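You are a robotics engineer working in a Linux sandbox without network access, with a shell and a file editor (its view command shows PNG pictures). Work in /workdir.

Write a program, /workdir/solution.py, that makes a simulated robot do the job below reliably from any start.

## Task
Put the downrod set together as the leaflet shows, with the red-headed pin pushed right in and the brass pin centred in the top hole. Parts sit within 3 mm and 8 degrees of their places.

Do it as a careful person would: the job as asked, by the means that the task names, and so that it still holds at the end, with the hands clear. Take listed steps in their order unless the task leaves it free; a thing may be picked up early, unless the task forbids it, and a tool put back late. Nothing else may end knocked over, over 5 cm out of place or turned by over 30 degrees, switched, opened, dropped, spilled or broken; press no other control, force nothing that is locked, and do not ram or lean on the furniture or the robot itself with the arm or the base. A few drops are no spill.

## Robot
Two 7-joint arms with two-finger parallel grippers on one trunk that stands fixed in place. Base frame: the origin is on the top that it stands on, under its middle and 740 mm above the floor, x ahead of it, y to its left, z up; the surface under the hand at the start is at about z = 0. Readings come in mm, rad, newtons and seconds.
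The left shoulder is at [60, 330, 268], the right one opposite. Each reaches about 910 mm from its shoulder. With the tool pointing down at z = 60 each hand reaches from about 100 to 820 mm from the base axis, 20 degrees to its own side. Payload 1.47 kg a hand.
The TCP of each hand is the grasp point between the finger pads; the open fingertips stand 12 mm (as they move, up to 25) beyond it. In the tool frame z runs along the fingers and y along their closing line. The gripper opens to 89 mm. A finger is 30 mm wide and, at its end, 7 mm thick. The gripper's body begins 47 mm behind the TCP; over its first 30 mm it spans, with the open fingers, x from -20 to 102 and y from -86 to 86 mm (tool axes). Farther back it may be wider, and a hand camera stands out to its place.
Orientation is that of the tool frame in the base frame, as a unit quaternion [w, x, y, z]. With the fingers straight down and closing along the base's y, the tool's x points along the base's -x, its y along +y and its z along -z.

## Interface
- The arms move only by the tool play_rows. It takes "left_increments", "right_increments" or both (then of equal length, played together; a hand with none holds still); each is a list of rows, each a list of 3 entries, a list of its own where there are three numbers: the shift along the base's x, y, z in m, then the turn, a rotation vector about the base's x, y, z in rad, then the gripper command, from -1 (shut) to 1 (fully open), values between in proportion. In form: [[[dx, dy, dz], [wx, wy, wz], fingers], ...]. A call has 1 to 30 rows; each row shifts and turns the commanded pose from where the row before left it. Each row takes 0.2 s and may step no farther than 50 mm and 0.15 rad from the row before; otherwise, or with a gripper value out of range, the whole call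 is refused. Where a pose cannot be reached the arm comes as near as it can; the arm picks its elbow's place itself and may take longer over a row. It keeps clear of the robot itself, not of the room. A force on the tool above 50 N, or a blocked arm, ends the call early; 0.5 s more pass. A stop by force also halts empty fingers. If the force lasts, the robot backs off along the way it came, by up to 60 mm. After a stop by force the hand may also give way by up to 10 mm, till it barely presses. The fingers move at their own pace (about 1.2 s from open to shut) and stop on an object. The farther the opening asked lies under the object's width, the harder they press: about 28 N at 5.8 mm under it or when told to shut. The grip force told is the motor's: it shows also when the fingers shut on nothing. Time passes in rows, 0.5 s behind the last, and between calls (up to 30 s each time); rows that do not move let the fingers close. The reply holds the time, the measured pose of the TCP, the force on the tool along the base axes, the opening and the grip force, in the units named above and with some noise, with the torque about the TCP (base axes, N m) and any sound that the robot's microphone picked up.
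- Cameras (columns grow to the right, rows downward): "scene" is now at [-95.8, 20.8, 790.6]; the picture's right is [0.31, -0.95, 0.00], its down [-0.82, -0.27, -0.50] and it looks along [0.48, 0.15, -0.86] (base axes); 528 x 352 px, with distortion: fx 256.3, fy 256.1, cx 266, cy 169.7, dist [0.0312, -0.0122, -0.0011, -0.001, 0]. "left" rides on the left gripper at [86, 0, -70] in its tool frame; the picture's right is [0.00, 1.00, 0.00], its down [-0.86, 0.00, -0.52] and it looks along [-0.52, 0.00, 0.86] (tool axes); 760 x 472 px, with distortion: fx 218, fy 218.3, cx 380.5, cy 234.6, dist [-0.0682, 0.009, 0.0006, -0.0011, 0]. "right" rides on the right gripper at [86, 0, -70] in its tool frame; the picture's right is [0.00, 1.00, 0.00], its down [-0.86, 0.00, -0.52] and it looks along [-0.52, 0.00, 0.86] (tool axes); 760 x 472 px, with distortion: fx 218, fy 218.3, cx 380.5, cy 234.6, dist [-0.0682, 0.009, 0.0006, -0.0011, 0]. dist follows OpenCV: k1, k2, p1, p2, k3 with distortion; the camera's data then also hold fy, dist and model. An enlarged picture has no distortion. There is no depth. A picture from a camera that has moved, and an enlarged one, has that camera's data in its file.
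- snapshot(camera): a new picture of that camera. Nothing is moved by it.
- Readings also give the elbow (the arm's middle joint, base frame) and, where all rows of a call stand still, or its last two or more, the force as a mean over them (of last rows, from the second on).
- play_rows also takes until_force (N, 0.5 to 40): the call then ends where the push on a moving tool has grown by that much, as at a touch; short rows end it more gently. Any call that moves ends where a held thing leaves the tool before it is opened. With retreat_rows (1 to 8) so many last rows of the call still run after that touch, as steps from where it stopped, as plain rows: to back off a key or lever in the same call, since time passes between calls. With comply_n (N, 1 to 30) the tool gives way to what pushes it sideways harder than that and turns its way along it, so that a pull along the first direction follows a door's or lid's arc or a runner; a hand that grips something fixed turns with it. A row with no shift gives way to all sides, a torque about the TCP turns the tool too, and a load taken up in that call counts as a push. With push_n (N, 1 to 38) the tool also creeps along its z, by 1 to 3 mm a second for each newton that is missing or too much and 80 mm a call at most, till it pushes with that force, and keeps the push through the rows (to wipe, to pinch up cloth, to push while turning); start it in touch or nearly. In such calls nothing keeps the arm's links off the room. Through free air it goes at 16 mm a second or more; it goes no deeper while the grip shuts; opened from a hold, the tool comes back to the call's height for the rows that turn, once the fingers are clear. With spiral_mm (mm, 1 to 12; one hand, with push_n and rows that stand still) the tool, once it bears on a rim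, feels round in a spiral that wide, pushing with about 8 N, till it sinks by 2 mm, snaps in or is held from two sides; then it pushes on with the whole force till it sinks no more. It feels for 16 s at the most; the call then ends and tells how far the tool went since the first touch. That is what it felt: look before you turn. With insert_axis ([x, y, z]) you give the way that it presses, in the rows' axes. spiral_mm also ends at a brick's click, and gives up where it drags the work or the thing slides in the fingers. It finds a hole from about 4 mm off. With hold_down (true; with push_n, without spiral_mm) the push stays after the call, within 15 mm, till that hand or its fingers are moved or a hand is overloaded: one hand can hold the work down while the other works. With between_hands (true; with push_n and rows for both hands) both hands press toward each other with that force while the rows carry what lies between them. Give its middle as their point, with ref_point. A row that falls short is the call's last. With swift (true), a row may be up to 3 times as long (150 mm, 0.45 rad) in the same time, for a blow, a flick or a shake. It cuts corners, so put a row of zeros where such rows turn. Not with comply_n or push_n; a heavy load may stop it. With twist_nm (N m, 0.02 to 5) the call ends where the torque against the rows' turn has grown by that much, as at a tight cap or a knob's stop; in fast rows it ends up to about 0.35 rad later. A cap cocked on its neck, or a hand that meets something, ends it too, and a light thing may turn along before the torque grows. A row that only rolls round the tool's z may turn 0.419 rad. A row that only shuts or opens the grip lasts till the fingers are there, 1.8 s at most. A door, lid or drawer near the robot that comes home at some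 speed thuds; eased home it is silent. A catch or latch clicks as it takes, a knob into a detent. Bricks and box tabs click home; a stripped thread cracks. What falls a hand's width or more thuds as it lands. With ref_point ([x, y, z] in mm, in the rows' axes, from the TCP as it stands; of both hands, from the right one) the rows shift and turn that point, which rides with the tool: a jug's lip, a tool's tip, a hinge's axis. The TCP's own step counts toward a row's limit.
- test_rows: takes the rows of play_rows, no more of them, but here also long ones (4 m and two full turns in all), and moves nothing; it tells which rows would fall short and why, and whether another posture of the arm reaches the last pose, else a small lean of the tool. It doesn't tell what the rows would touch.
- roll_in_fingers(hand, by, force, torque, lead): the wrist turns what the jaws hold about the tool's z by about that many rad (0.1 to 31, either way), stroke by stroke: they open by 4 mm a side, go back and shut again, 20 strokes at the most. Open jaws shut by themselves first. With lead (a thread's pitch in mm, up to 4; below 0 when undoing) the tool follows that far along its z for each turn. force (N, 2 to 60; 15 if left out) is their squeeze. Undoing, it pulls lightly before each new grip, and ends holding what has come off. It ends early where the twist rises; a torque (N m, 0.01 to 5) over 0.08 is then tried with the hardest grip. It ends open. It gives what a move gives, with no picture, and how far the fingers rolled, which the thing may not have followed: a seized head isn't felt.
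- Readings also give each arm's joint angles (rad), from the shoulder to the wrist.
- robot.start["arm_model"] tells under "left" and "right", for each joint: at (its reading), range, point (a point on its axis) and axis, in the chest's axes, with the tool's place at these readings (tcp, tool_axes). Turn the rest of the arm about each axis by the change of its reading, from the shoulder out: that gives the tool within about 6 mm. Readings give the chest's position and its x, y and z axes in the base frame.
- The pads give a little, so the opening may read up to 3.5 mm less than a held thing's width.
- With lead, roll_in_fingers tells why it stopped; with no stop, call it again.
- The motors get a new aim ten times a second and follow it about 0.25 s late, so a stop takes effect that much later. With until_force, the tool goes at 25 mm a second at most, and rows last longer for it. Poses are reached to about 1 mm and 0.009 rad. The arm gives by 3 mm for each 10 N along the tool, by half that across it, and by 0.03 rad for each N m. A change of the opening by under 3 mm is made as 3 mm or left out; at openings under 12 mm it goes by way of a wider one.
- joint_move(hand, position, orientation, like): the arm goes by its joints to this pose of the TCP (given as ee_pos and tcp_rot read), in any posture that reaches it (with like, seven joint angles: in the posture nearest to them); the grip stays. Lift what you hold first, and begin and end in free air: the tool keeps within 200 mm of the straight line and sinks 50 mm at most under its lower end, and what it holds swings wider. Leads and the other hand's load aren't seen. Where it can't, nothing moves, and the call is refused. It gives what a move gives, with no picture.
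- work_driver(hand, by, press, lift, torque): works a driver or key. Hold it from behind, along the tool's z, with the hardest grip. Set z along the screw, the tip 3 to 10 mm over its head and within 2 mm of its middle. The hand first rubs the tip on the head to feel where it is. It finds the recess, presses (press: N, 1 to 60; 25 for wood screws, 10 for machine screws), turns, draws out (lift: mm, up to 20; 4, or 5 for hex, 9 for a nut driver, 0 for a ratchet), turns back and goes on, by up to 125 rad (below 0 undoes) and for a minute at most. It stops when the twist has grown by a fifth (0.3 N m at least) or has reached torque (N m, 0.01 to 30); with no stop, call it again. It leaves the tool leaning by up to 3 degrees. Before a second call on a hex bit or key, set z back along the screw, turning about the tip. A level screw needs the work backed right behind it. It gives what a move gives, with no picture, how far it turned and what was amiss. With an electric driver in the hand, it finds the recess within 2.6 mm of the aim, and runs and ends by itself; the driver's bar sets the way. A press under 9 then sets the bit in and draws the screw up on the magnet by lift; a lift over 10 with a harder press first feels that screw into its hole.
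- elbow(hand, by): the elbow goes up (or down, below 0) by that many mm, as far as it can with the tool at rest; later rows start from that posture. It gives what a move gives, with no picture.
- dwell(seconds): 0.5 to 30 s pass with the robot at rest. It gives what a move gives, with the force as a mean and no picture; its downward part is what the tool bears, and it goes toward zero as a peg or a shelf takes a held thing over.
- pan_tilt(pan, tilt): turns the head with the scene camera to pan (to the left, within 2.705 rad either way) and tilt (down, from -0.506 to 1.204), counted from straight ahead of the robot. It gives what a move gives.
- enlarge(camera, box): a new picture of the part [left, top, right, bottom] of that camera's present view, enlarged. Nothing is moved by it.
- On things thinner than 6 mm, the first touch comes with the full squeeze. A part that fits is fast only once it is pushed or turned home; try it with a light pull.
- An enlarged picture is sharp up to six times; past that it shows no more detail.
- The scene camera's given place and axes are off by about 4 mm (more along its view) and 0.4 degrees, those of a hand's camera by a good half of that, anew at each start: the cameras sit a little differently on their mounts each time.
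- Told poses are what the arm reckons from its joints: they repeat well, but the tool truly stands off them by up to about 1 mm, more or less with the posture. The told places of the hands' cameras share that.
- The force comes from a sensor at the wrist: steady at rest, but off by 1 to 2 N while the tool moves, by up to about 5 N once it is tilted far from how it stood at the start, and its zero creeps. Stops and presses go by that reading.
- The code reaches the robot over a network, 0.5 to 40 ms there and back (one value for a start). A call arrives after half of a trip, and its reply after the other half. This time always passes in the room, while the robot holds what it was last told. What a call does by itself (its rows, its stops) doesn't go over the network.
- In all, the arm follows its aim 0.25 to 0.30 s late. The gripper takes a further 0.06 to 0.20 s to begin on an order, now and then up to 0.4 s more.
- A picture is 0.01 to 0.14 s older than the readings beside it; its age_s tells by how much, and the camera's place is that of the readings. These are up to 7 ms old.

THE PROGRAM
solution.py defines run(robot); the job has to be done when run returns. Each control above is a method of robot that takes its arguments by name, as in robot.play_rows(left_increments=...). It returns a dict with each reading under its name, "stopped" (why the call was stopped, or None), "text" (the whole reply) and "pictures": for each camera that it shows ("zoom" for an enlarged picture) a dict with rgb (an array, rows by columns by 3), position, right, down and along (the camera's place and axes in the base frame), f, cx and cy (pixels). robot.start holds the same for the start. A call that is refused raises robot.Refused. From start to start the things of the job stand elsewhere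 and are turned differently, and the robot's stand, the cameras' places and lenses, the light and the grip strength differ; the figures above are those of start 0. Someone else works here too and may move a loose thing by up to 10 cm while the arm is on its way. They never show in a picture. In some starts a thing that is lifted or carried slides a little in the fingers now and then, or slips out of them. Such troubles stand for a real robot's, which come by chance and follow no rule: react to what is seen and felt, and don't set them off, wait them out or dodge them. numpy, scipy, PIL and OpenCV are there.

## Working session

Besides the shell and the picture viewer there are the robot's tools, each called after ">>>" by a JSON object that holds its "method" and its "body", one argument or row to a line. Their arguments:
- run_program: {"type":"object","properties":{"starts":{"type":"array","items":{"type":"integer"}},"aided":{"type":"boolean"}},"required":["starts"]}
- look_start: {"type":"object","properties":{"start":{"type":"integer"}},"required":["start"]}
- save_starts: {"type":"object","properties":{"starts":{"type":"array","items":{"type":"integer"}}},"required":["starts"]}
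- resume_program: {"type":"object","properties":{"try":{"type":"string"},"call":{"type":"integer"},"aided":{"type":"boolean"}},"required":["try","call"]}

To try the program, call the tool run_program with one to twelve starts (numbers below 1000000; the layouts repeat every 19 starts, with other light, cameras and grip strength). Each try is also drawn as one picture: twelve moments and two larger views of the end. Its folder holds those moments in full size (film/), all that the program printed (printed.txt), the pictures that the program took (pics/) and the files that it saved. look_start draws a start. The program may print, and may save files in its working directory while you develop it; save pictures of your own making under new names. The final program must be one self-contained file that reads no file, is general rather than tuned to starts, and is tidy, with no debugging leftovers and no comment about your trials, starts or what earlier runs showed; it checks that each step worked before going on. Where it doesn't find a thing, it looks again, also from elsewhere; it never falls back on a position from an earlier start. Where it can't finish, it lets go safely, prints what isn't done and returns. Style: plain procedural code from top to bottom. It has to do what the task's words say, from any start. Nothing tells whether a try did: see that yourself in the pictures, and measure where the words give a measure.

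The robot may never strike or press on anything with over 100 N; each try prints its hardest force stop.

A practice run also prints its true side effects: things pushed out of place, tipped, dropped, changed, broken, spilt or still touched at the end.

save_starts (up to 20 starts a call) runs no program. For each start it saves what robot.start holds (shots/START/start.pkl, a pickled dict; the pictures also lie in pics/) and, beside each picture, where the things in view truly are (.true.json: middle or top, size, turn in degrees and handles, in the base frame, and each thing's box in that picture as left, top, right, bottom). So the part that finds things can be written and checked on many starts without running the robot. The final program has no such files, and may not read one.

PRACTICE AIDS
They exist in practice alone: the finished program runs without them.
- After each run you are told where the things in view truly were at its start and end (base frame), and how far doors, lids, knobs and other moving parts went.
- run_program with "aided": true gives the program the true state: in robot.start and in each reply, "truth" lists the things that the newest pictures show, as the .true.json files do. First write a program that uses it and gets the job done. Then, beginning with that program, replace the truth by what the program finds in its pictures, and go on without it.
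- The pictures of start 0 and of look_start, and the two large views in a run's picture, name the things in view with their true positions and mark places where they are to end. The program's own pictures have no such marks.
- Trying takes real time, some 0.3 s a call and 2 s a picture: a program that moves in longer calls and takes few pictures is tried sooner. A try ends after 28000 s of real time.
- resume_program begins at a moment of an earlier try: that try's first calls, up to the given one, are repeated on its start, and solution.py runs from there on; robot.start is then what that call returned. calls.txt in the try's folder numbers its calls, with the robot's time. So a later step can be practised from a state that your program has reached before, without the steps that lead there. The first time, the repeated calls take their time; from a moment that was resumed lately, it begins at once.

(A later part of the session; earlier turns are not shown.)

```bash
cd /workdir && for s in 022_start3 022_start7 021_start4; do echo == $s; grep -B22 -A22 "brass pin slipped" runs/$s/log.txt | grep -v "fit brass pin_offset" | cut -c1-170; done; sed -n 1,200p runs/022_start8/log.txt >/dev/null; awk '/625.9 r check_pin/{c++} c>=1' runs/022_start8/log.txt | head -20 | cut -c1-170
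```

```text
== 022_start3
 599.0     step [1.6  0.05 0.  ] at [151.6 -72.4 155.5] F [0.01 0.34 0.54]
 600.6     step [1.6  0.05 0.  ] at [152.5 -72.2 155.3] F [-0.34  0.46  0.78]
 600.6   fit rod refit_rod<refit_hole # [95] 0.68 at [210.42 -70.16   5.36] d [-0.31 -0.27  0.36] rot [-0.02  0.43  0.  ] yaw 1.7
 602.4     step [1.6  0.05 0.  ] at [154.5 -72.3 155.6] F [-0.68  0.27  1.33]
 603.9     step [1.6  0.05 0.  ] at [156.1 -72.5 156.1] F [-1.22  0.15  1.18]
 605.5     step [1.6  0.05 0.  ] at [156.9 -72.2 156.2] F [-1.41  0.13  1.38]
 605.5   fit rod refit_rod<refit_hole # [96] 0.57 at [218.2  -68.45   3.85] d [ 6.7   1.66 -1.15] rot [ 0.48 -1.88 -0.  ] yaw 1.7
 607.2     step [1.6  0.05 0.  ] at [158.7 -72.5 156.3] F [-2.14  0.31  1.55]
 608.8     step [1.6  0.05 0.  ] at [160.8 -72.4 155.2] F [0.   0.37 0.48]
 610.4     step [1.6  0.05 0.  ] at [162.7 -72.2 156. ] F [-0.09  0.45  0.2 ]
 610.4   fit rod refit_rod<refit_hole # [97] 0.61 at [210.32 -70.11   5.36] d [-3.14 -0.43  0.36] rot [ 0.13  0.48 -0.  ] yaw 1.7
 612.1     step [ 1.6   0.03 -0.13] at [163.8 -72.2 155.9] F [-0.03  0.66  0.52]
 613.7     step [1.6  0.05 0.  ] at [165.7 -72.1 156. ] F [-0.18  0.42  0.47]
 615.2     step [1.6  0.05 0.  ] at [167.5 -72.1 155.8] F [-0.26  0.4   0.55]
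 615.2   fit rod refit_rod<refit_hole # [98] 0.63 at [210.68 -70.28   5.38] d [-0.86  0.16  0.38] rot [ 0.14  0.07 -0.  ] yaw 1.7
 617.0     step [1.6  0.05 0.  ] at [168.5 -72.1 156.1] F [-0.15  0.36  0.69]
 618.6     step [1.6  0.05 0.  ] at [170.5 -72.3 156.4] F [-0.87  0.6   1.65]
 620.1     step [1.6  0.05 0.  ] at [171.6 -72.2 156.8] F [-1.39  0.47  3.22]
 620.1   fit rod refit_rod<refit_hole # [99] 0.64 at [210.81 -70.18   5.24] d [-0.05  0.45  0.24] rot [0.16 1.11 0.  ] yaw 1.7
 621.9     step [-0.    0.    0.59] at [171.7 -72.1 156.8] F [-1.25  0.46  3.24]
 623.5     step [ 0.  -0.   0.6] at [171.7 -72.1 156.9] F [-0.32  0.51  0.84]
 624.8 l steady_force<steady_force 3 [174.  -72.8 159.1] yaw 2 lean 1 F [-0.7, 0.2, 1.6] w 0.0 q [ 1.  -0.1  0.3  2.3  0.1  0.9  1.3] stopped in row 3 (left hand): the he
 624.8 !! SETBACK the brass pin slipped out of the fingers
 626.6 l grip<recover 2 [173.9 -72.8 159.1] yaw 2 lean 1 F [-0.4, 0.3, 0.4] w 17.9 q [ 1.  -0.1  0.3  2.3  0.1  0.9  1.3]  
 628.5 l move<back_off 5 [106.4 -73.5 155.3] yaw 2 lean 0 F [-0.5, 0.5, 0.4] w 17.9 q [ 1.  -0.1  0.4  2.4  0.1  0.9  1.4]  
 628.5 == STEP brass
 632.9 l measure_set<pin_offset 17 [213.4 -70.6 197.5] yaw -88 lean 0 F [-0.2, 0.6, 0.2] w 50.1 q [ 1.  -0.1  0.2  2.2  0.   1.  -0.4]  
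 632.9   fit rod refit_rod<measure_set # [100] 0.78 at [210.98 -69.78   5.51] d [-2.64  0.8   0.51] rot [-0.08  0.01  0.  ] yaw 1.7
 638.1 l check_pin<step 18 [153.2 -67.6 151.5] yaw 2 lean 0 F [-0.1, 0.7, 0.3] w 0.0 q [ 0.9 -0.1  0.4  2.4  0.1  0.9  1.3]  
 642.9 l feel<check_pin 15 [175.1 -68.1 151.5] yaw 2 lean 0 F [-0.2, 0.4, 0.6] w 0.0 q [ 0.9 -0.1  0.4  2.4  0.   0.9  1.3]  
 644.2 l move<back_off 2 [153.4 -68.  151.8] yaw 2 lean 0 F [-0.4, 0.6, 0.3] w 0.0 q [ 0.9 -0.1  0.4  2.4  0.1  0.9  1.3]  
 648.8 l measure_set<pin_offset 18 [211.3 -69.8 197.8] yaw -88 lean 0 F [0.0, 0.2, 0.3] w 49.3 q [ 1.  -0.1  0.2  2.2  0.   1.  -0.4]  
 648.8   fit rod refit_rod<measure_set # [102] 0.77 at [210.8  -69.77   5.47] d [-0.19 -0.19  0.47] rot [ 0.01  0.18 -0.  ] yaw 1.7
== 022_start7
 479.1     step [0. 0. 0.] at [247.8 119.5 155.7] F [ 0.07  1.07 -0.14]
 480.7     step [-1.6   0.01  0.  ] at [246.1 118.4 155.9] F [ 0.07  1.05 -0.24]
 482.3     step [-1.6   0.01  0.  ] at [245.  118.7 155.9] F [ 0.07  1.12 -0.17]
 483.9     step [-1.6   0.01  0.  ] at [242.6 118.4 155.7] F [ 0.14  1.09 -0.02]
 483.9   fit rod refit_rod<refit_hole # [76] 0.63 at [186.26 119.52   5.61] d [ 0.68 -0.25  0.61] rot [-0.08 -0.29 -0.  ] yaw -0.5
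 485.7     step [-1.6   0.01  0.  ] at [241.8 118.5 155.8] F [0.38 1.16 0.25]
 487.3     step [-1.6   0.01  0.  ] at [239.6 118.5 156.3] F [0.75 0.93 0.75]
 488.9     step [-1.6   0.01  0.  ] at [238.1 119.5 155.4] F [0.34 0.91 0.06]
 488.9   fit rod refit_rod<refit_hole # [77] 0.63 at [186.36 119.23   5.6 ] d [ 0.85 -0.49  0.6 ] rot [-0.26 -0.85 -0.  ] yaw -0.5
 490.7     step [-1.6   0.01  0.  ] at [236.2 118.5 155.4] F [ 0.17  1.01 -0.28]
 492.3     step [-1.6   0.01  0.  ] at [235.2 118.4 155.2] F [ 0.22  0.97 -0.17]
 493.9     step [-1.6   0.01  0.  ] at [233.3 118.3 155.4] F [0.32 1.06 0.11]
 493.9   fit rod refit_rod<refit_hole # [78] 0.61 at [185.95 119.18   5.51] d [ 1.75 -0.7   0.51] rot [ 0.03 -0.56  0.  ] yaw -0.5
 495.7     step [-1.6   0.01  0.  ] at [231.2 118.5 155.6] F [0.61 0.94 0.28]
 497.3     step [-1.6   0.01  0.  ] at [230.4 118.5 155.6] F [1.01 1.04 0.66]
 498.9     step [-1.6   0.01  0.  ] at [228.7 118.4 156.4] F [2.64 1.2  1.44]
 498.9   fit rod refit_rod<refit_hole # [79] 0.62 at [186.26 119.35   5.73] d [1.73 0.24 0.73] rot [ 0.03 -1.88  0.  ] yaw -0.5
 500.7     step [0.   0.05 0.29] at [228.6 118.5 156.4] F [2.43 1.3  1.83]
 502.3     step [0.   0.08 0.41] at [228.6 118.5 156.4] F [2.15 1.35 1.83]
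 503.9     step [0.   0.09 0.41] at [228.6 118.5 156.4] F [1.19 1.1  0.24]
 503.9   fit rod refit_rod<refit_hole # [80] 0.59 at [183.62 120.17   5.88] d [2.11 0.89 0.88] rot [ 0.29 -0.83 -0.  ] yaw -0.5
 506.4 l steady_force<steady_force 3 [227.5 118.  158.9] yaw 180 lean 1 F [0.2, 1.0, 1.5] w 0.0 q [ 1.1 -0.7 -0.2  2.8 -0.1  1.  -2.1] stopped in row 5 (left hand): the h
 506.4 !! SETBACK the brass pin slipped out of the fingers
 508.2 l grip<recover 2 [227.5 118.  158.9] yaw 180 lean 1 F [0.0, 1.0, 0.1] w 18.0 q [ 1.1 -0.7 -0.2  2.8 -0.1  1.  -2.1]  
 510.2 l move<back_off 5 [290.6 118.7 155.3] yaw 180 lean 0 F [0.0, 1.1, 0.0] w 18.0 q [ 1.  -0.5 -0.3  2.7 -0.2  0.9 -2.3]  
 510.2 == STEP brass
 514.6 l measure_set<pin_offset 17 [181.8 119.5 198.3] yaw -91 lean 0 F [0.2, 1.1, -0.1] w 50.0 q [ 0.8 -0.8  0.2  2.8  0.2  1.2 -0.7]  
 514.6   fit rod refit_rod<measure_set # [81] 0.73 at [185.42 119.52   5.66] d [3.9  0.09 0.66] rot [ 0.29 -0.01  0.  ] yaw -0.5
 519.9 l check_pin<step 18 [243.6 122.5 152.7] yaw -1 lean 0 F [0.1, 1.0, 0.1] w 0.0 q [ 0.3 -0.7  0.5  2.8  0.4  1.   0.5]  
 520.9   elbow [ 0.4 -0.6  0.4  2.8  0.3  1.   0.6] [0.06 0.54 0.38]
 524.8 l feel<check_pin 15 [220.8 122.5 152.4] yaw -1 lean 0 F [0.3, 1.0, 0.0] w 0.0 q [ 0.5 -0.7  0.4  2.8  0.3  1.   0.6]  
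 526.2 l move<back_off 2 [243.5 122.2 152.5] yaw -1 lean 0 F [0.0, 1.2, -0.1] w 0.0 q [ 0.4 -0.6  0.4  2.8  0.3  1.   0.6]  
 530.9 l measure_set<pin_offset 18 [185.4 118.7 198.1] yaw -90 lean 0 F [0.3, 1.2, 0.0] w 49.5 q [ 0.9 -0.8  0.1  2.8  0.1  1.2 -0.6]  
 530.9   fit rod refit_rod<measure_set # [83] 0.73 at [185.42 120.22   5.43] d [0.03 1.45 0.43] rot [ 0.49 -0.05  0.  ] yaw -0.5
== 021_start4
 537.9 l move<back_off 3 [321.7  10.6  71.8] yaw -126 lean 0 F [-1.1, -0.2, 0.1] w 5.5 q [ 1.1  0.1 -0.2  2.4  0.   0.6 -1.3]  
 543.8 l fit_pin<step 24 [112.6 131.3 155. ] yaw 0 lean 17 F [-0.7, -0.6, 0.2] w 5.5 q [ 1.  -0.6  0.3  2.8  0.1  1.3  1.2]  
 543.8   fit rod refit_rod<refit_hole # [86] 0.68 at [217.03 139.55   5.09] d [0.16 0.5  0.09] rot [ 0.34 -0.15  0.  ] yaw 0.4
 543.8   fit brass measure_load<fit_pin # [86] 0.82 at [161.47 137.81 133.55] d [ 0.02  0.38 -0.57] rot [0.   0.61 0.35] yaw 88.0
 546.0 l move<fit_pin 5 [149.6 131.5 155.2] yaw 1 lean 17 F [-0.9, -0.3, 0.2] w 5.5 q [ 0.9 -0.6  0.3  2.7  0.   1.2  1.2]  
 546.0   fit rod refit_rod<refit_hole # [87] 0.73 at [216.44 139.13   5.14] d [-0.22  0.44  0.14] rot [ 0.1   0.08 -0.  ] yaw 0.4
 546.0   fit brass measure_load<fit_pin # [87] 0.74 at [197.95 138.48 132.86] d [-0.12 -0.05  0.5 ] rot [-0.   -0.09 -0.  ] yaw 90.2
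 547.5 l move<fit_pin 1 [155.  131.5 155.1] yaw 1 lean 17 F [-1.2, -0.2, 0.3] w 5.5 q [ 0.9 -0.6  0.3  2.7  0.   1.2  1.1]  
 549.0     step [0. 0. 0.] at [154.9 131.5 155.1] F [-1.24 -0.12  0.31]
 550.6     step [1.6  0.01 0.  ] at [155.9 131.4 155.2] F [-1.01 -0.21  0.36]
 552.1     step [1.6  0.01 0.  ] at [158.4 131.4 155.9] F [-0.64 -0.19  0.13]
 553.7     step [1.6  0.01 0.  ] at [159.2 131.6 155.9] F [-0.72 -0.18  0.14]
 553.7   fit rod refit_rod<refit_hole # [88] 0.68 at [216.29 139.34   5.28] d [-0.35  0.45  0.28] rot [ 0.09  0.19 -0.  ] yaw 0.4
 555.5     step [1.6  0.01 0.  ] at [161.  131.7 155.8] F [-0.73 -0.45  0.06]
 557.1     step [ 1.6  -0.09 -0.07] at [162.2 131.8 155.8] F [-0.7  -0.26  0.08]
 558.6     step [1.6  0.01 0.  ] at [164.4 131.8 155.7] F [-0.66 -0.34  0.28]
 558.6   fit rod refit_rod<refit_hole # [89] 0.68 at [216.33 139.32   5.31] d [-0.43  0.2   0.31] rot [0.16 0.15 0.  ] yaw 0.4
 560.4     step [1.6  0.01 0.  ] at [166.  131.6 155.2] F [-0.59 -0.4   0.45]
 562.0     step [1.6  0.01 0.  ] at [167.1 131.9 155.4] F [-0.66 -0.39  0.33]
 563.6     step [1.6  0.01 0.  ] at [169.4 131.6 155.3] F [-0.86 -0.34  0.57]
 563.6   fit rod refit_rod<refit_hole # [90] 0.69 at [216.12 139.59   5.44] d [-0.58  0.67  0.44] rot [ 0.15  0.26 -0.  ] yaw 0.4
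 564.9 l steady_force<steady_force 3 [170.1 131.5 156.2] yaw 1 lean 17 F [-1.2, -0.9, 2.0] w 0.0 q [ 0.9 -0.6  0.2  2.7  0.   1.2  1.1] stopped in row 4 (left hand): the 
 564.9 !! SETBACK the brass pin slipped out of the fingers
 566.6 l grip<recover 2 [170.1 131.5 156.2] yaw 1 lean 17 F [-0.7, -0.7, 0.1] w 18.1 q [ 0.9 -0.6  0.2  2.7  0.   1.2  1.1]  
 568.4 l move<back_off 4 [112.9 131.8 154.3] yaw 0 lean 17 F [-0.6, -0.6, 0.4] w 18.1 q [ 1.  -0.6  0.3  2.8  0.1  1.3  1.2]  
 568.4 == STEP brass
 572.8 l measure_set<pin_offset 17 [216.9 138.9 197.2] yaw -90 lean 0 F [-0.4, -0.5, 0.2] w 50.0 q [ 1.3 -0.8 -0.3  2.8 -0.3  1.2 -0.4]  
 572.8   fit rod refit_rod<measure_set # [91] 0.77 at [216.68 139.78   5.28] d [-0.1   0.55  0.28] rot [ 0.31 -0.04  0.  ] yaw 0.4
 578.0 l check_pin<step 18 [160.8 142.  152. ] yaw 0 lean 0 F [-0.6, -0.9, 0.1] w 0.0 q [ 0.9 -0.9  0.1  3.   0.1  1.1  1. ]  
 581.5 l feel<check_pin 13 [180.3 142.  152.1] yaw 0 lean 0 F [-1.2, -0.5, 0.5] w 0.0 q [ 0.9 -0.9  0.1  2.9  0.1  1.1  0.9]  
 582.9 l move<back_off 2 [161.6 141.9 152.1] yaw 0 lean 0 F [-0.7, -0.3, 0.2] w 0.0 q [ 0.9 -0.9  0.1  3.   0.1  1.1  1. ]  
 587.5 l measure_set<pin_offset 18 [216.4 138.7 198. ] yaw -90 lean 0 F [-0.7, -0.7, 0.4] w 49.6 q [ 1.3 -0.8 -0.3  2.8 -0.3  1.2 -0.4]  
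 587.5   fit rod refit_rod<measure_set # [93] 0.66 at [216.85 140.26   5.34] d [0.28 1.28 0.34] rot [ 0.35 -0.94 -0.  ] yaw 0.4
 625.9 r check_pin<step 18 [ 242.4 -135.   152. ] yaw 0 lean 0 F [0.6, 0.1, -0.9] w 0.0 q [ 0.3 -0.7  0.5  2.8  0.4  1.   0.5]  
 627.0   elbow [ 0.6 -0.7  0.2  2.8  0.2  1.   0.7] [-0.    0.13 -0.11]
 630.6 r feel<check_pin 13 [ 223.4 -134.8  152. ] yaw 0 lean 0 F [0.4, -0.2, -0.6] w 0.0 q [ 0.6 -0.7  0.3  2.9  0.2  1.   0.7]  
 632.0 r move<back_off 2 [ 243.1 -134.9  151.9] yaw 0 lean 0 F [0.5, 0.1, -0.7] w 0.0 q [ 0.6 -0.7  0.2  2.8  0.2  1.   0.7]  
 636.6 r measure_set<pin_offset 18 [ 187.  -138.7  198.1] yaw 90 lean 0 F [0.4, -0.2, -0.8] w 49.5 q [ 1.  -0.9 -0.   2.8 -0.   1.2 -0.6]  
 636.6   fit rod refit_rod<measure_set # [90] 0.76 at [ 187.22 -139.15    5.59] d [ 0.04 -0.76  0.59] rot [-0.39  0.07 -0.  ] yaw -0.0
 636.6   fit brass pin_offset<check_pin # [91] 0.14 at [ 160.68 -137.53  132.95] d [0.05 0.62 0.29] rot [-0.07  0.16 -0.  ] yaw -180.0
 636.6   fit brass pin_offset<check_pin # [91] 0.14 at [ 163.71 -137.76  132.77] d [0.23 0.39 0.32] rot [ 0.15 -0.36  0.  ] yaw -0.1
 636.6   fit brass pin_offset<check_pin # [91] 0.14 at [ 167.27 -137.91  132.87] d [0.13 0.23 0.88] rot [ 0.02 -0.08 -0.  ] yaw -0.0
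 636.6   fit brass pin_offset<check_pin # [91] 0.17 at [ 170.31 -137.84  132.87] d [0.13 0.3  0.93] rot [ 0.   -0.08  0.  ] yaw -0.0
 636.6   fit brass pin_offset<check_pin # [91] 0.14 at [ 172.18 -137.52  133.27] d [-0.27  0.63 -0.2 ] rot [-0.3   1.02  0.  ] yaw -179.9
 636.6   fit brass pin_offset<check_pin # [91] 0.25 at [ 176.89 -137.88  132.87] d [0.13 0.27 1.5 ] rot [ 0.03 -0.08 -0.  ] yaw -0.0
 636.6   fit brass pin_offset<check_pin # [91] 0.16 at [ 178.18 -137.39  133.18] d [-0.18  0.76 -0.21] rot [-0.27  0.81 -0.  ] yaw -179.9
 639.9 r measure_set<pin_offset 9 [ 187.6 -138.   197.7] yaw 124 lean 0 F [0.5, -0.1, -0.8] w 49.5 q [ 1.2 -0.9 -0.2  2.8 -0.1  1.2 -1.1]  
 639.9   fit rod refit_rod<measure_set # [92] 0.67 at [ 187.29 -138.83    5.66] d [-0.1  -0.68  0.66] rot [-0.28 -0.11  0.  ] yaw -0.0
 639.9   fit brass pin_offset<check_pin # [93] 0.13 at [ 160.79 -136.84  133.06] d [-0.06  1.26  0.78] rot [-0.19  0.41 -0.  ] yaw -179.9
 639.9   fit brass pin_offset<check_pin # [93] 0.15 at [ 163.32 -135.74  133.1 ] d [-0.1   2.36  0.3 ] rot [0.14 0.58 0.  ] yaw 179.9
 639.9   fit brass pin_offset<check_pin # [93] 0.15 at [ 166.43 -135.92  132.99] d [0.01 2.19 0.42] rot [-0.18  0.21 -0.  ] yaw -179.9
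 639.9   fit brass pin_offset<check_pin # [93] 0.13 at [ 169.27 -137.    132.76] d [0.24 1.11 0.25] rot [ 0.06 -0.43 -0.  ] yaw -0.0
 639.9   fit brass pin_offset<check_pin # [93] 0.11 at [ 171.83 -138.19  133.14] d [-0.14 -0.08 -0.19] rot [-0.15  0.35 -0.  ] yaw -179.9
```

View /workdir/pics/m1.png

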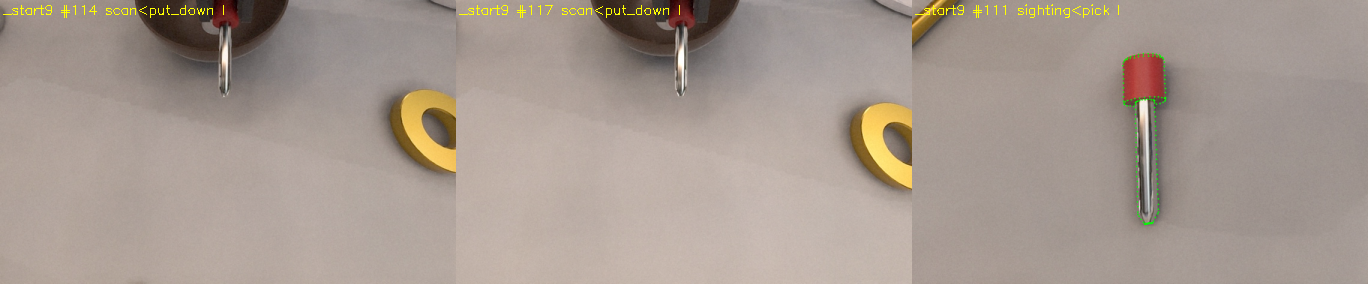

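```bash
cd /workdir && cat dev/show.py; python3 dev/show.py 3 0.6 022_start8:85,86,87,89,91 022_start7:77,79,80,82
```

```text
import sys,pickle,glob,cv2,numpy as np
sys.path.insert(0,'/workdir/dev')
from rect import tile
# show.py cols scale run:idx,idx ...
cols,sc=int(sys.argv[1]),float(sys.argv[2]); ims=[]
for a in sys.argv[3:]:
    run,idx=a.split(':'); d=sorted(glob.glob(f'/workdir/runs/*{run}'))[-1]; L=pickle.load(open(d+'/log.pkl','rb'))
    for a in idx.split(','):
        for i in ([int(a)] if a.lstrip('-').isdigit() else [i for i,e in enumerate(L) if a in e['tag']]):
            e=L[i]; im=(255*(cv2.imdecode(e['jpg'],1)[...,::-1]/255.)**0.75).astype(np.uint8).copy()
            for uv,s in e['draw'].values():
                for u,v in uv: cv2.circle(im,(int(round(u)),int(round(v))),1 if sc<0.8 else 0,(0,255,0),-1)
            im=cv2.resize(im[::-1,::-1],None,fx=sc,fy=sc,interpolation=cv2.INTER_AREA); cv2.putText(im,f"{run[-7:]} #{i} {e['tag'][:28]} {e['h'][0]}",(3,14),0,0.45,(0,255,255),1); ims.append(im)
cv2.imwrite('/workdir/pics/m1.png',tile(ims,cols))
```

View /workdir/pics/m1.png

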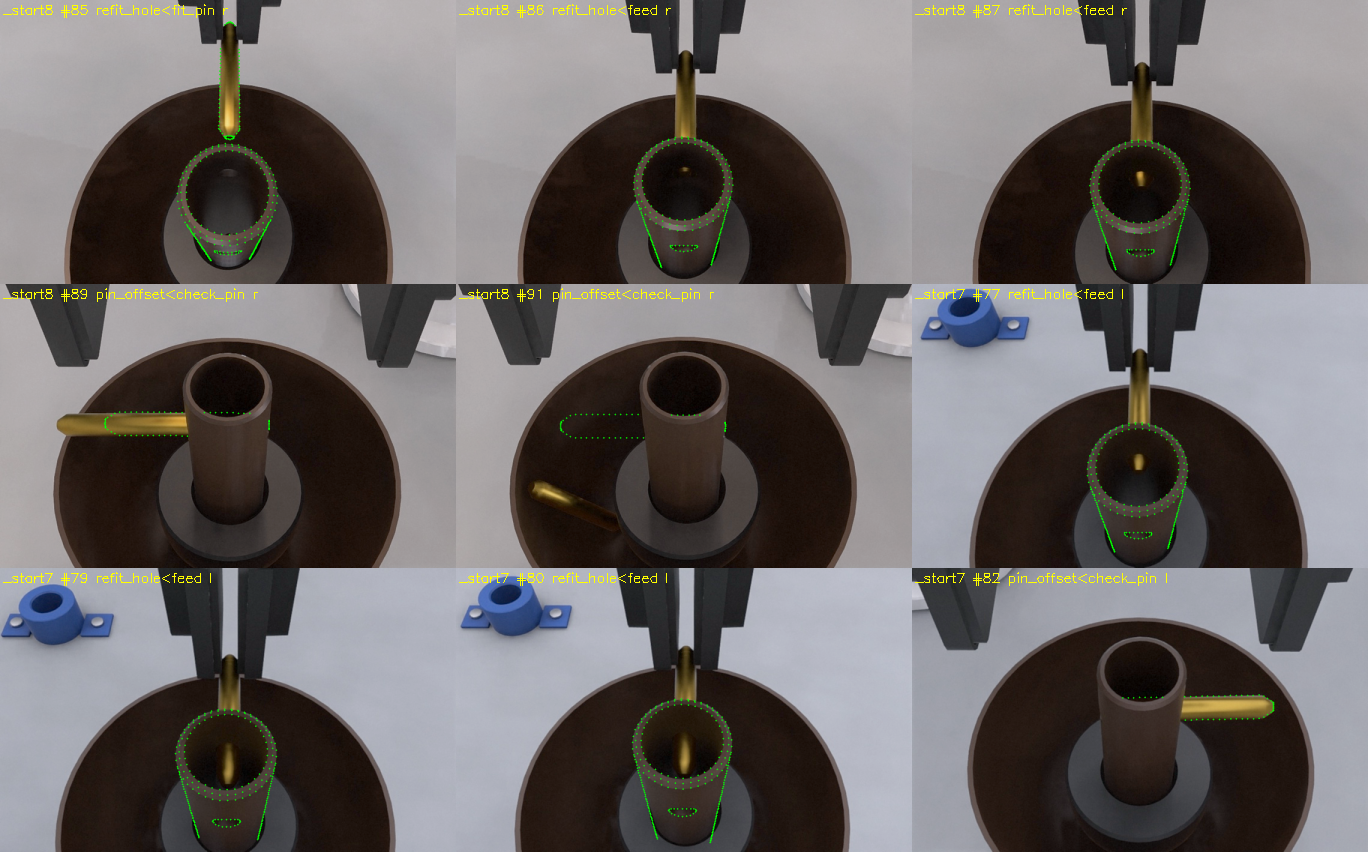

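```bash
cd /workdir && awk '/== STEP brass/{c++} c>=1' runs/022_start0/log.txt | grep -v "fit brass pin_offset"| cut -c1-165 | head -75
```

```text
 435.4 == STEP brass
 441.8 l approach<pick 21 [275.8 113.8 171.2] yaw -131 lean 0 F [0.4, -0.7, -0.6] w 17.6 q [ 1.1 -0.5 -0.3  2.7 -0.2  1.  -1.3]  
 441.8   scan # 66 {'brass': [302.0, 55.0]} (array([289.12,  24.63]), 0)
 441.8   fit brass measure<pick # [67] 0.71 at [288.95  38.65   3.  ] d [ 1.23 -0.67  0.  ] rot [0.   0.   1.91] yaw 0.0
 444.1 l approach<pick 4 [321.8  75.2  71.4] yaw -132 lean 0 F [0.4, -0.6, -0.4] w 17.6 q [ 1.2 -0.1 -0.4  2.6 -0.   0.6 -1.5]  
 445.0   fit brass measure<pick # [67] 0.73 at [289.12  38.52   3.  ] d [ 0.17 -0.13  0.  ] rot [0.   0.   0.54] yaw 0.0
 445.0   fit brass measure<pick # [67, 68] 0.73 at [288.25  38.53   5.01] d [-2.01  0.66 -0.56] rot [ 0.02 -1.13 -0.  ] yaw 48.8
 445.0   take brass {'cost': 12.2, 'room': 0.7, 'direct': 1.0}
 446.4 l move<take 1 [320.5  74.3  74.9] yaw -131 lean 1 F [0.5, -0.4, -0.6] w 17.6 q [ 1.2 -0.1 -0.4  2.6 -0.1  0.6 -1.5]  
 449.4 l feel<take 10 [319.6  74.4  30. ] yaw -131 lean 1 F [0.5, -0.6, -0.5] w 17.6 q [ 1.2  0.1 -0.4  2.6  0.   0.4 -1.5]  
 451.4 l grip<take 2 [320.4  74.4  31.4] yaw -131 lean 1 F [0.6, -0.3, 2.1] w 0.0 q [ 1.2  0.1 -0.4  2.6  0.   0.4 -1.5]  
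 451.4 !! SETBACK the fingers closed to 0 mm, not on the brass pin
 453.1 l grip<recover 2 [320.3  74.7  30.1] yaw -131 lean 1 F [0.6, -0.5, -0.3] w 18.1 q [ 1.2  0.1 -0.4  2.6  0.   0.4 -1.5]  
 454.7 l move<back_off 3 [320.6  74.9  74.4] yaw -131 lean 1 F [0.5, -0.7, -0.6] w 18.1 q [ 1.2 -0.1 -0.4  2.6 -0.1  0.6 -1.4]  
 454.7 == STEP brass
 456.5 l approach<pick 4 [275.1 114.8 174.6] yaw -131 lean 1 F [0.6, -0.8, -0.5] w 18.1 q [ 1.1 -0.5 -0.3  2.7 -0.2  1.  -1.3]  
 456.5   scan # 69 {'brass': [297.0, 60.0]} (array([289.03,  24.68]), 0)
 456.5   fit brass measure<pick # [70] 0.66 at [282.5   44.11   3.  ] d [-0.04 -0.53  0.  ] rot [0.   0.   0.82] yaw 0.0
 458.8 l approach<pick 4 [316.4  79.9  71.4] yaw -133 lean 0 F [0.5, -0.6, -0.3] w 18.1 q [ 1.2 -0.1 -0.4  2.6 -0.1  0.6 -1.5]  
 459.7   fit brass measure<pick # [70] 0.66 at [282.51  44.13   3.  ] d [0.01 0.02 0.  ] rot [ 0.    0.   -0.04] yaw 0.0
 459.7   fit brass measure<pick # [70, 71] 0.72 at [281.49  44.63   8.66] d [-5.66  1.08 -0.34] rot [1.35 7.58 0.  ] yaw -134.0
 461.8 l approach<pick 4 [269.9 118.1 173.8] yaw -135 lean 10 F [0.6, -0.7, -0.5] w 18.1 q [ 1.2 -0.5 -0.3  2.7 -0.3  1.  -1.2]  
 461.8   scan # 72 {} (array([288.96,  24.84]), 0)
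 461.8   fit brass measure<pick # [73] 0.73 at [281.56  44.74   8.66] d [0.07 0.12 0.  ] rot [-0.    0.    0.14] yaw -133.9
 464.1 l approach<pick 4 [313.1  76.2  73.2] yaw -135 lean 10 F [0.5, -0.6, -0.4] w 18.1 q [ 1.2 -0.1 -0.3  2.6 -0.3  0.6 -1.2]  
 464.1   fit brass measure<pick # [73] 0.73 at [281.56  44.74   8.66] d [ 0. -0.  0.] rot [-0.  0.  0.] yaw -133.9
 464.1   fit brass measure<pick # [73, 74] 0.71 at [281.65  44.8    8.2 ] d [ 0.45 -0.03  0.16] rot [ 0.16 -0.19  0.  ] yaw -133.9
 464.1   take brass {'cost': 55.8, 'room': 1.3, 'direct': 0.0}
 465.5 l move<take 1 [313.   76.1  73.3] yaw -135 lean 10 F [0.6, -0.6, -0.4] w 18.1 q [ 1.2 -0.1 -0.3  2.6 -0.3  0.6 -1.2]  
 468.3 l feel<take 9 [312.9  76.6  28.7] yaw -134 lean 10 F [0.6, -0.7, -0.3] w 18.1 q [ 1.2  0.1 -0.3  2.6 -0.3  0.5 -1.2]  
 470.1 l grip<take 2 [312.9  76.6  28.6] yaw -134 lean 10 F [0.6, -0.7, -0.3] w 6.0 q [ 1.2  0.1 -0.3  2.6 -0.3  0.5 -1.2]  
 471.8 l move<back_off 4 [312.5  76.7  73.6] yaw -134 lean 10 F [0.6, -0.8, -0.6] w 6.0 q [ 1.2 -0.1 -0.3  2.6 -0.3  0.6 -1.2]  
 471.8   fit brass put_down<fetch # [75] 0.75 at [281.55  45.1   52.52] d [-0.3   0.16  0.87] rot [ 0.   -0.61 -0.16] yaw -133.8
 477.9 l put_down<fetch 23 [289.5 170.2  84.7] yaw -0 lean 17 F [0.6, -0.5, -0.3] w 6.0 q [ 0.9 -0.2 -0.4  2.7  0.1  0.9  0.5]  
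 478.7   scan # 76 {} (array([290.54,  26.51]), 0)
 478.7   fit brass put_down<fetch # [77] 0.74 at [330.61 169.78  58.15] d [-0.2   0.01  0.5 ] rot [-0.   -0.28 -0.  ] yaw 128.6
 480.4 l move<put_down 1 [289.8 169.9  79.6] yaw -0 lean 16 F [0.6, -0.5, -0.4] w 6.0 q [ 0.9 -0.2 -0.4  2.7  0.1  0.9  0.5]  
 483.4 l feel<put_down 10 [289.9 169.9  30.2] yaw 0 lean 16 F [0.7, -0.6, -0.6] w 6.0 q [ 0.9 -0.  -0.4  2.7  0.2  0.7  0.4]  
 485.0 l grip<let_go 2 [289.9 169.9  30.2] yaw 0 lean 16 F [0.7, -0.6, -0.5] w 16.0 q [ 0.9 -0.  -0.4  2.7  0.2  0.7  0.4]  
 486.7 l move<back_off 4 [289.7 170.   89.1] yaw 0 lean 16 F [0.6, -0.8, -0.5] w 16.0 q [ 0.9 -0.2 -0.4  2.7  0.1  0.9  0.5]  
 488.5 l approach<pick 4 [282.  229.7 170.9] yaw 0 lean 0 F [0.6, -0.8, -0.5] w 18.8 q [ 0.7 -0.8 -0.3  2.9 -0.2  1.1  0.6]  
 488.5   scan # 78 {'brass': [311.0, 171.0]} (array([290.1 ,  26.21]), 0)
 488.5   fit brass measure<pick # [79] 0.73 at [331.52 170.47   3.  ] d [-0.18 -0.27  0.  ] rot [0.   0.   0.33] yaw 0.0
 490.9 l approach<pick 4 [282.2 170.7  70.4] yaw -0 lean 0 F [0.5, -0.8, -0.5] w 18.8 q [ 0.8 -0.4 -0.2  2.9 -0.2  0.6  0.7]  
 490.9   fit brass measure<pick # [79] 0.73 at [331.52 170.47   3.  ] d [-0. -0.  0.] rot [ 0.  0. -0.] yaw 0.0
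 490.9   fit brass measure<pick # [79, 80] 0.71 at [331.37 170.23   1.33] d [1.67 0.25 0.15] rot [ 0.11 -1.58 -0.  ] yaw 179.9
 490.9   take brass {'cost': 0.0, 'room': 30.0, 'direct': 1.0}
 492.3 l move<take 1 [283.7 169.9  71.8] yaw -0 lean 2 F [0.7, -0.8, -0.4] w 18.8 q [ 0.8 -0.4 -0.3  2.9 -0.1  0.6  0.7]  
 495.2 l feel<take 10 [283.5 170.5  26.9] yaw -0 lean 2 F [0.5, -0.8, -0.4] w 18.8 q [ 0.9 -0.2 -0.3  2.9 -0.1  0.4  0.6]  
 497.2 l grip<take 2 [283.6 170.4  27. ] yaw -0 lean 2 F [0.6, -0.9, 0.0] w 5.6 q [ 0.9 -0.2 -0.3  2.9 -0.1  0.4  0.6]  
 498.8 l move<back_off 3 [283.5 169.9  72. ] yaw -0 lean 2 F [0.5, -0.9, -0.6] w 5.6 q [ 0.9 -0.4 -0.3  2.9 -0.1  0.6  0.7]  
 503.8 l fit_pin<step 20 [ 107.7 -103.7  155.7] yaw -4 lean 0 F [0.7, -0.9, -0.5] w 5.6 q [ 1.2 -0.   0.3  2.3  0.   0.9  1.4]  
 503.8   fit rod refit_rod<refit_hole # [81] 0.50 at [ 205.75 -111.82    5.47] d [-5.43 -0.33  0.47] rot [-0.13  1.57 -0.  ] yaw -4.7
 503.8   fit brass measure_load<fit_pin # [81] 0.84 at [ 156.09 -107.64  133.06] d [ 0.25  0.1  -0.04] rot [0.   0.1  0.09] yaw -35.4
 506.0 l move<fit_pin 5 [ 142.6 -105.8  155.6] yaw -4 lean 0 F [0.5, -1.0, -0.5] w 5.6 q [ 1.1  0.   0.2  2.2 -0.   0.9  1.3]  
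 506.0   fit rod refit_rod<refit_hole # [82] 0.70 at [ 211.05 -111.33    5.08] d [1.32 0.16 0.08] rot [ 0.09 -0.03  0.  ] yaw -4.7
 506.0   fit brass measure_load<fit_pin # [82] 0.74 at [ 192.   -109.77  133.93] d [ 0.65  0.1  -1.33] rot [-0.    2.01 -0.11] yaw 7.6
 507.5 l move<fit_pin 1 [ 149.1 -107.   156.3] yaw -4 lean 2 F [0.5, -0.9, -0.4] w 5.6 q [1.1 0.  0.2 2.2 0.  0.9 1.2]  
 509.0     step [0. 0. 0.] at [ 149.1 -107.   156.3] F [ 0.5  -0.98 -0.47]
 510.6     step [ 1.59 -0.13  0.  ] at [ 151.2 -106.8  156.3] F [ 0.59 -1.01 -0.45]
 512.1     step [ 1.59 -0.13  0.  ] at [ 152.  -106.9  156.1] F [ 0.56 -1.04 -0.46]
 513.7     step [ 1.59 -0.13  0.  ] at [ 154.  -106.9  156.3] F [ 0.46 -0.97 -0.11]
 513.7   fit rod refit_rod<refit_hole # [83] 0.64 at [ 210.95 -111.35    5.36] d [-0.03  0.21  0.36] rot [ 0.07  0.06 -0.  ] yaw -4.7
 515.5     step [ 1.59 -0.13  0.  ] at [ 155.  -106.9  156.3] F [ 0.33 -0.88  0.32]
 517.1     step [ 1.59 -0.13  0.  ] at [ 156.9 -107.   155.8] F [ 0.18 -0.89  0.48]
 518.6     step [ 1.59 -0.13  0.  ] at [ 158.6 -106.9  156.4] F [-1.16 -0.96  0.74]
 518.6   fit rod refit_rod<refit_hole # [84] 0.54 at [ 218.61 -110.26    4.39] d [ 7.49  1.27 -0.61] rot [ 0.49 -1.82  0.  ] yaw -4.7
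 520.4     step [-0.   -0.03  0.18] at [ 158.6 -106.8  156.3] F [ 0.39 -0.97 -0.34]
 522.0     step [ 1.59 -0.13  0.  ] at [ 160.7 -107.   156.2] F [ 0.52 -0.9  -0.44]
 523.6     step [ 1.59 -0.13  0.  ] at [ 162.  -106.9  156.1] F [ 0.51 -0.82 -0.19]
 523.6   fit rod refit_rod<refit_hole # [85] 0.58 at [ 210.48 -111.34    5.52] d [-3.52  0.16  0.52] rot [ 0.05  0.71 -0.  ] yaw -4.7
 525.4     step [ 1.59 -0.13  0.  ] at [ 163.  -106.8  156.3] F [ 0.48 -0.87  0.13]
 526.9     step [ 1.59 -0.13  0.  ] at [ 165.2 -107.5  156.3] F [ 0.65 -0.82 -0.38]
 528.5     step [ 1.59 -0.13  0.  ] at [ 166.3 -107.2  156.3] F [ 0.62 -0.86 -0.32]
 528.5   fit rod refit_rod<refit_hole # [86] 0.61 at [ 211.13 -111.33    5.31] d [-1.15  0.14  0.31] rot [0.02 0.25 0.  ] yaw -4.7
```

```bash
cd /workdir && awk '/== STEP rod/{c++} /== STEP red/{exit} c>=1' runs/022_start8/log.txt | cut -c1-175 | head -60; grep -B12 "closed to 0" runs/022_start8/log.txt | cut -c1-160;  grep -A4 "closed to 0" runs/022_start8/log.txt | cut -c1-160
```

```text
 132.1 == STEP rod
 139.2 r park<approach 25 [ 371.1 -547.6  340.6] yaw -150 lean 0 F [0.1, 0.1, -0.3] w 19.5 q [-0.3 -0.3 -0.3  2.1 -0.1  1.4  2.1]  
 144.8 l approach<pick 21 [352.9 452.  299.8] yaw 30 lean 0 F [-0.3, 0.5, 0.1] w 40.0 q [ 0.1 -0.6 -0.4  2.3 -0.2  1.4  0.3]  
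 145.8   elbow [-0.1 -0.6 -0.3  2.3 -0.1  1.4  0.3] [ 0.31  0.01 -0.24]
 145.8   scan # 16 {'ball': [427.0, 275.0], 'rod': [319.0, 505.0]} (array([245.12, 122.49]), 0)
 145.8   fit rod measure<pick # [17] 0.69 at [319.77 504.66  -0.73] d [ 0.62 -0.32 -0.73] rot [0. 0. 0.] yaw 0.0
 145.8   fit rod measure<pick # [17] 0.74 at [319.79 504.65  -0.7 ] d [ 0.02 -0.    0.03] rot [ 0.    0.   -1.56] yaw 120.4
 150.4 l approach<pick 13 [319.9 505.1 199.6] yaw 90 lean 0 F [-0.3, 0.1, 0.2] w 40.0 q [-0.4 -0.5 -0.2  2.6 -0.1  1.1  1.1]  
 150.4   fit rod measure<pick # [18] 0.80 at [320.56 505.04  -0.13] d [ 0.77  0.38 -0.13] rot [0. 0. 0.] yaw 120.4
 150.4   fit rod measure<pick # [18] 0.80 at [320.56 505.03  -0.13] d [-0. -0.  0.] rot [ 0.    0.   -0.39] yaw 120.1
 150.4   take rod {'cost': 0.0, 'room': 30.0, 'direct': 1.0}
 151.9 l move<take 1 [319.9 505.1 199.6] yaw 90 lean 0 F [-0.2, 0.2, 0.0] w 40.0 q [-0.4 -0.5 -0.2  2.6 -0.1  1.1  1.1]  
 155.4 l feel<take 13 [320.5 505.  136.9] yaw 90 lean 0 F [-0.4, 0.2, 0.0] w 40.0 q [-0.4 -0.4 -0.2  2.7 -0.1  0.8  1.1]  
 157.4 l grip<take 2 [320.5 505.  136.9] yaw 90 lean 0 F [-0.2, 0.3, 0.2] w 20.8 q [-0.4 -0.4 -0.2  2.7 -0.1  0.8  1.1]  
 159.0 l move<back_off 3 [320.5 505.1 182.4] yaw 90 lean 0 F [-0.2, 0.1, -1.3] w 20.8 q [-0.4 -0.5 -0.2  2.6 -0.1  1.   1.1]  
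 167.8 l fit_rod<step 36 [ 192.6 -141.7  198.5] yaw -31 lean 1 F [-0.3, -0.5, 16.3] w 21.2 q [ 0.6  0.1  0.7  2.  -0.1  1.   0.8]  
 167.8 !! SETBACK the left arm fell short of its pose
 167.8 == STEP rod
 168.9 l fit_rod<step 1 [ 193.3 -136.   185.9] yaw -31 lean 1 F [1.6, 3.5, 16.6] w 21.5 q [ 0.6  0.1  0.7  2.  -0.1  1.   0.8]  
 169.8   fit rod measure_load<fit_rod # [19] 0.36 at [ 191.67 -128.67   50.46] d [-4.7  -3.13 -1.55] rot [ 0.74 -0.37  1.35] yaw -2.4
 169.8   fit rod measure_load<fit_rod # [19] 0.37 at [ 203.3  -132.72   50.32] d [-6.65 -5.64 -0.56] rot [ 0.41 -1.08 -7.61] yaw 6.6
 169.8   fit rod measure_load<fit_rod # [19] 0.38 at [ 193.9  -128.87   46.06] d [11.29 -4.04  3.74] rot [0.6  3.62 0.96] yaw -1.9
 169.8   fit rod measure_load<fit_rod # [19] 0.33 at [ 226.5  -148.27   53.77] d [ 0.69 -4.28  0.32] rot [ 0.06  0.23 -3.84] yaw 3.7
 169.8   fit rod measure_load<fit_rod # [19] 0.33 at [ 179.85 -124.8    53.46] d [17.7  -0.43  0.7 ] rot [0.04 3.61 0.52] yaw -0.7
 169.8 !! SETBACK the rod does not sit in the fingers as it should
 169.8   fit rod put_down<recover # [20] 0.37 at [ 187.63 -127.2    51.23] d [-8.97 -2.45 -2.34] rot [ 0.53 -1.54 -0.78] yaw -0.2
 169.8   fit rod put_down<recover # [20] 0.38 at [ 207.14 -134.97   50.96] d [-2.24 -5.81 -1.19] rot [ 1.19 -0.2  -3.11] yaw 2.0
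 169.8   fit rod put_down<recover # [20] 0.37 at [ 191.08 -128.07   49.39] d [ 8.42 -3.45  0.4 ] rot [0.3  1.65 0.45] yaw -1.3
 169.8   fit rod put_down<recover # [20] 0.33 at [ 226.34 -148.36   53.91] d [ 0.55 -4.24  0.18] rot [ 0.06  0.28 -3.85] yaw 3.8
 169.8   fit rod put_down<recover # [20] 0.31 at [ 171.62 -122.41   53.06] d [9.37 1.64 1.06] rot [ 0.    2.15 -0.44] yaw 0.5
 173.5 l put_down<recover 8 [249.1 -55.9 181.6] yaw -60 lean 1 F [0.0, 0.2, -0.9] w 20.5 q [ 0.5 -0.1  0.6  2.2  0.1  1.   0. ]  
 173.5 == STEP rod
 176.1 l fit_rod<step 8 [ 191.6 -137.7  186.3] yaw -31 lean 0 F [0.1, 0.0, -0.9] w 20.5 q [ 0.6  0.1  0.7  2.1 -0.1  1.   0.8]  
 177.0   fit rod measure_load<fit_rod # [21] 0.52 at [ 205.2  -144.96   49.83] d [15.45 -1.49 -0.46] rot [ 0.69  2.27 -0.09] yaw -1.1
 177.0   fit rod measure_load<fit_rod # [21] 0.48 at [ 209.94 -147.97   49.72] d [ 7.06 -1.35  0.47] rot [ 0.07  0.75 -3.01] yaw 2.0
 177.0   fit rod measure_load<fit_rod # [21] 0.39 at [ 193.24 -140.16   47.33] d [16.72  0.57  2.91] rot [ 0.03  4.12 -0.05] yaw -1.1
 177.0   fit rod measure_load<fit_rod # [21] 0.39 at [ 219.81 -154.65   54.75] d [-1.59 -0.72 -0.21] rot [ 0.   -0.88 -0.2 ] yaw 0.1
 177.0   fit rod measure_load<fit_rod # [21] 0.24 at [ 166.86 -122.78   51.59] d [ 5.7  -0.67  3.01] rot [0.04 1.73 1.04] yaw -1.3
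 177.0   fit coupling refit_coupling<fit_rod # [22] 0.69 at [ 191.91 -138.03    0.03] d [-0.1  -0.15 -0.01] rot [0.   0.   0.15] yaw -1.0
 177.0   fit rod measure_load<fit_rod # [22] 0.80 at [ 205.03 -144.68   36.04] d [-0.25 -0.1  13.79] rot [-0.13 -1.2  -5.69] yaw 4.6
 178.7 l move<lower 1 [ 181.7 -130.8  191.4] yaw -37 lean 1 F [-0.3, 0.4, -1.0] w 20.5 q [ 0.6  0.1  0.7  2.1 -0.   1.   0.7]  
 181.4 l feel<lower 9 [ 181.6 -130.3  178.8] yaw -36 lean 1 F [-0.5, 0.3, -1.2] w 20.5 q [ 0.6  0.1  0.7  2.1 -0.1  1.   0.7]  
 183.4 l feel<lower 5 [ 181.8 -130.2  156. ] yaw -36 lean 1 F [-0.3, -0.2, -0.9] w 20.5 q [ 0.6  0.1  0.7  2.1 -0.1  0.9  0.7]  
 185.6 l grip<let_go 2 [ 181.8 -130.3  156. ] yaw -36 lean 1 F [-0.3, 0.1, 0.2] w 40.0 q [ 0.6  0.1  0.7  2.1 -0.1  0.9  0.7]  
 187.3 l move<back_off 4 [ 181.8 -131.   211.5] yaw -37 lean 1 F [-0.5, 0.2, 0.0] w 40.0 q [ 0.6  0.1  0.7  2.  -0.   1.1  0.7]  
 190.3 l measure_set<check_rod 9 [ 191.9 -138.1  198. ] yaw -1 lean 0 F [-0.2, 0.1, 0.0] w 50.0 q [ 0.6  0.1  0.7  2.  -0.1  1.   1.3]  
 191.2   fit rod refit_rod<measure_set # [23] 0.81 at [ 190.74 -138.28    5.13] d [-1.16 -0.25  0.13] rot [-0.01  0.25  0.7 ] yaw -0.3
 191.2   fit coupling refit_coupling<check_rod # [24] 0.71 at [ 191.56 -138.15    0.14] d [0.18 0.1  0.11] rot [0.   0.   0.07] yaw -1.0
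 279.6 == STEP cover
 284.1 l unwind<pick 14 [350.6  -0.5 379.9] yaw -49 lean 0 F [-0.1, -0.2, 0.2] w 49.5 q [-1.4  0.2  2.4  1.7 -0.1  1.5  0.1]  
 298.3 l approach<pick 41 [ 79.8 472.  211.6] yaw 60 lean 29 F [-2.1, -0.2, 1.2] w 52.5 q [-0.4 -1.  -0.7  2.7 -0.4  1.8  0.3]  
 299.6   elbow [-1.  -0.7 -0.2  2.7 -0.2  1.7 -0.1] [0.34 0.17 1.16]
 299.6   scan # 43 {'cover': [125.0, 442.0], 'ring': [149.0, 227.0], 'brass': [101.0, 153.0]} (array([238.82, 123.41]), 0)
 299.6   fit cover measure<pick # [44] 0.61 at [125.26 441.67   0.  ] d [ 0.01 -0.11  0.  ] rot [0. 0. 0.] yaw 0.0
 302.4 l approach<pick 4 [127.1 444.6 111.7] yaw 60 lean 29 F [-1.7, -0.3, 1.3] w 52.5 q [-0.9 -0.6 -0.2  2.9 -0.1  1.3  0.1]  
 302.4   fit cover measure<pick # [45] 0.63 at [125.43 441.5    0.  ] d [ 0.17 -0.18  0.  ] rot [0. 0. 0.] yaw 0.0
 302.4   take cover {'cost': 12.5, 'room': 30.0, 'direct': 1.0}
 303.9 l move<take 1 [128.3 445.3 111. ] yaw 60 lean 29 F [-1.8, -0.2, 1.4] w 52.5 q [-0.9 -0.6 -0.2  2.9 -0.1  1.3  0.1]  
 306.9 l feel<take 10 [128.1 445.4  65.5] yaw 60 lean 29 F [-2.0, -0.2, 1.3] w 52.5 q [-0.9 -0.4 -0.2  3.  -0.1  1.1  0.1]  
 309.0 l grip<take 2 [128.1 445.4  65.5] yaw 60 lean 29 F [-1.8, -0.3, 1.4] w 0.0 q [-0.9 -0.4 -0.2  3.  -0.1  1.1  0.1]  
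 309.0 !! SETBACK the fingers closed to 0 mm, not on the cover
 309.0 !! SETBACK the fingers closed to 0 mm, not on the cover
 311.2 l grip<recover 2 [128.1 445.4  65.5] yaw 60 lean 29 F [-2.1, -0.6, 1.0] w 52.5 q [-0.9 -0.4 -0.2  3.  -0.1  1.1  0.1]  
 312.8 l move<back_off 3 [128.2 445.7 110.3] yaw 60 lean 29 F [-2.0, -0.6, 1.5] w 52.5 q [-0.9 -0.6 -0.2  2.9 -0.1  1.3  0.1]  
 312.8 == STEP cover
 314.7 l approach<pick 4 [ 76.4 475.4 210.7] yaw 60 lean 29 F [-2.0, -0.6, 1.1] w 52.5 q [-1.  -0.7 -0.2  2.7 -0.2  1.7 -0.1]  
```

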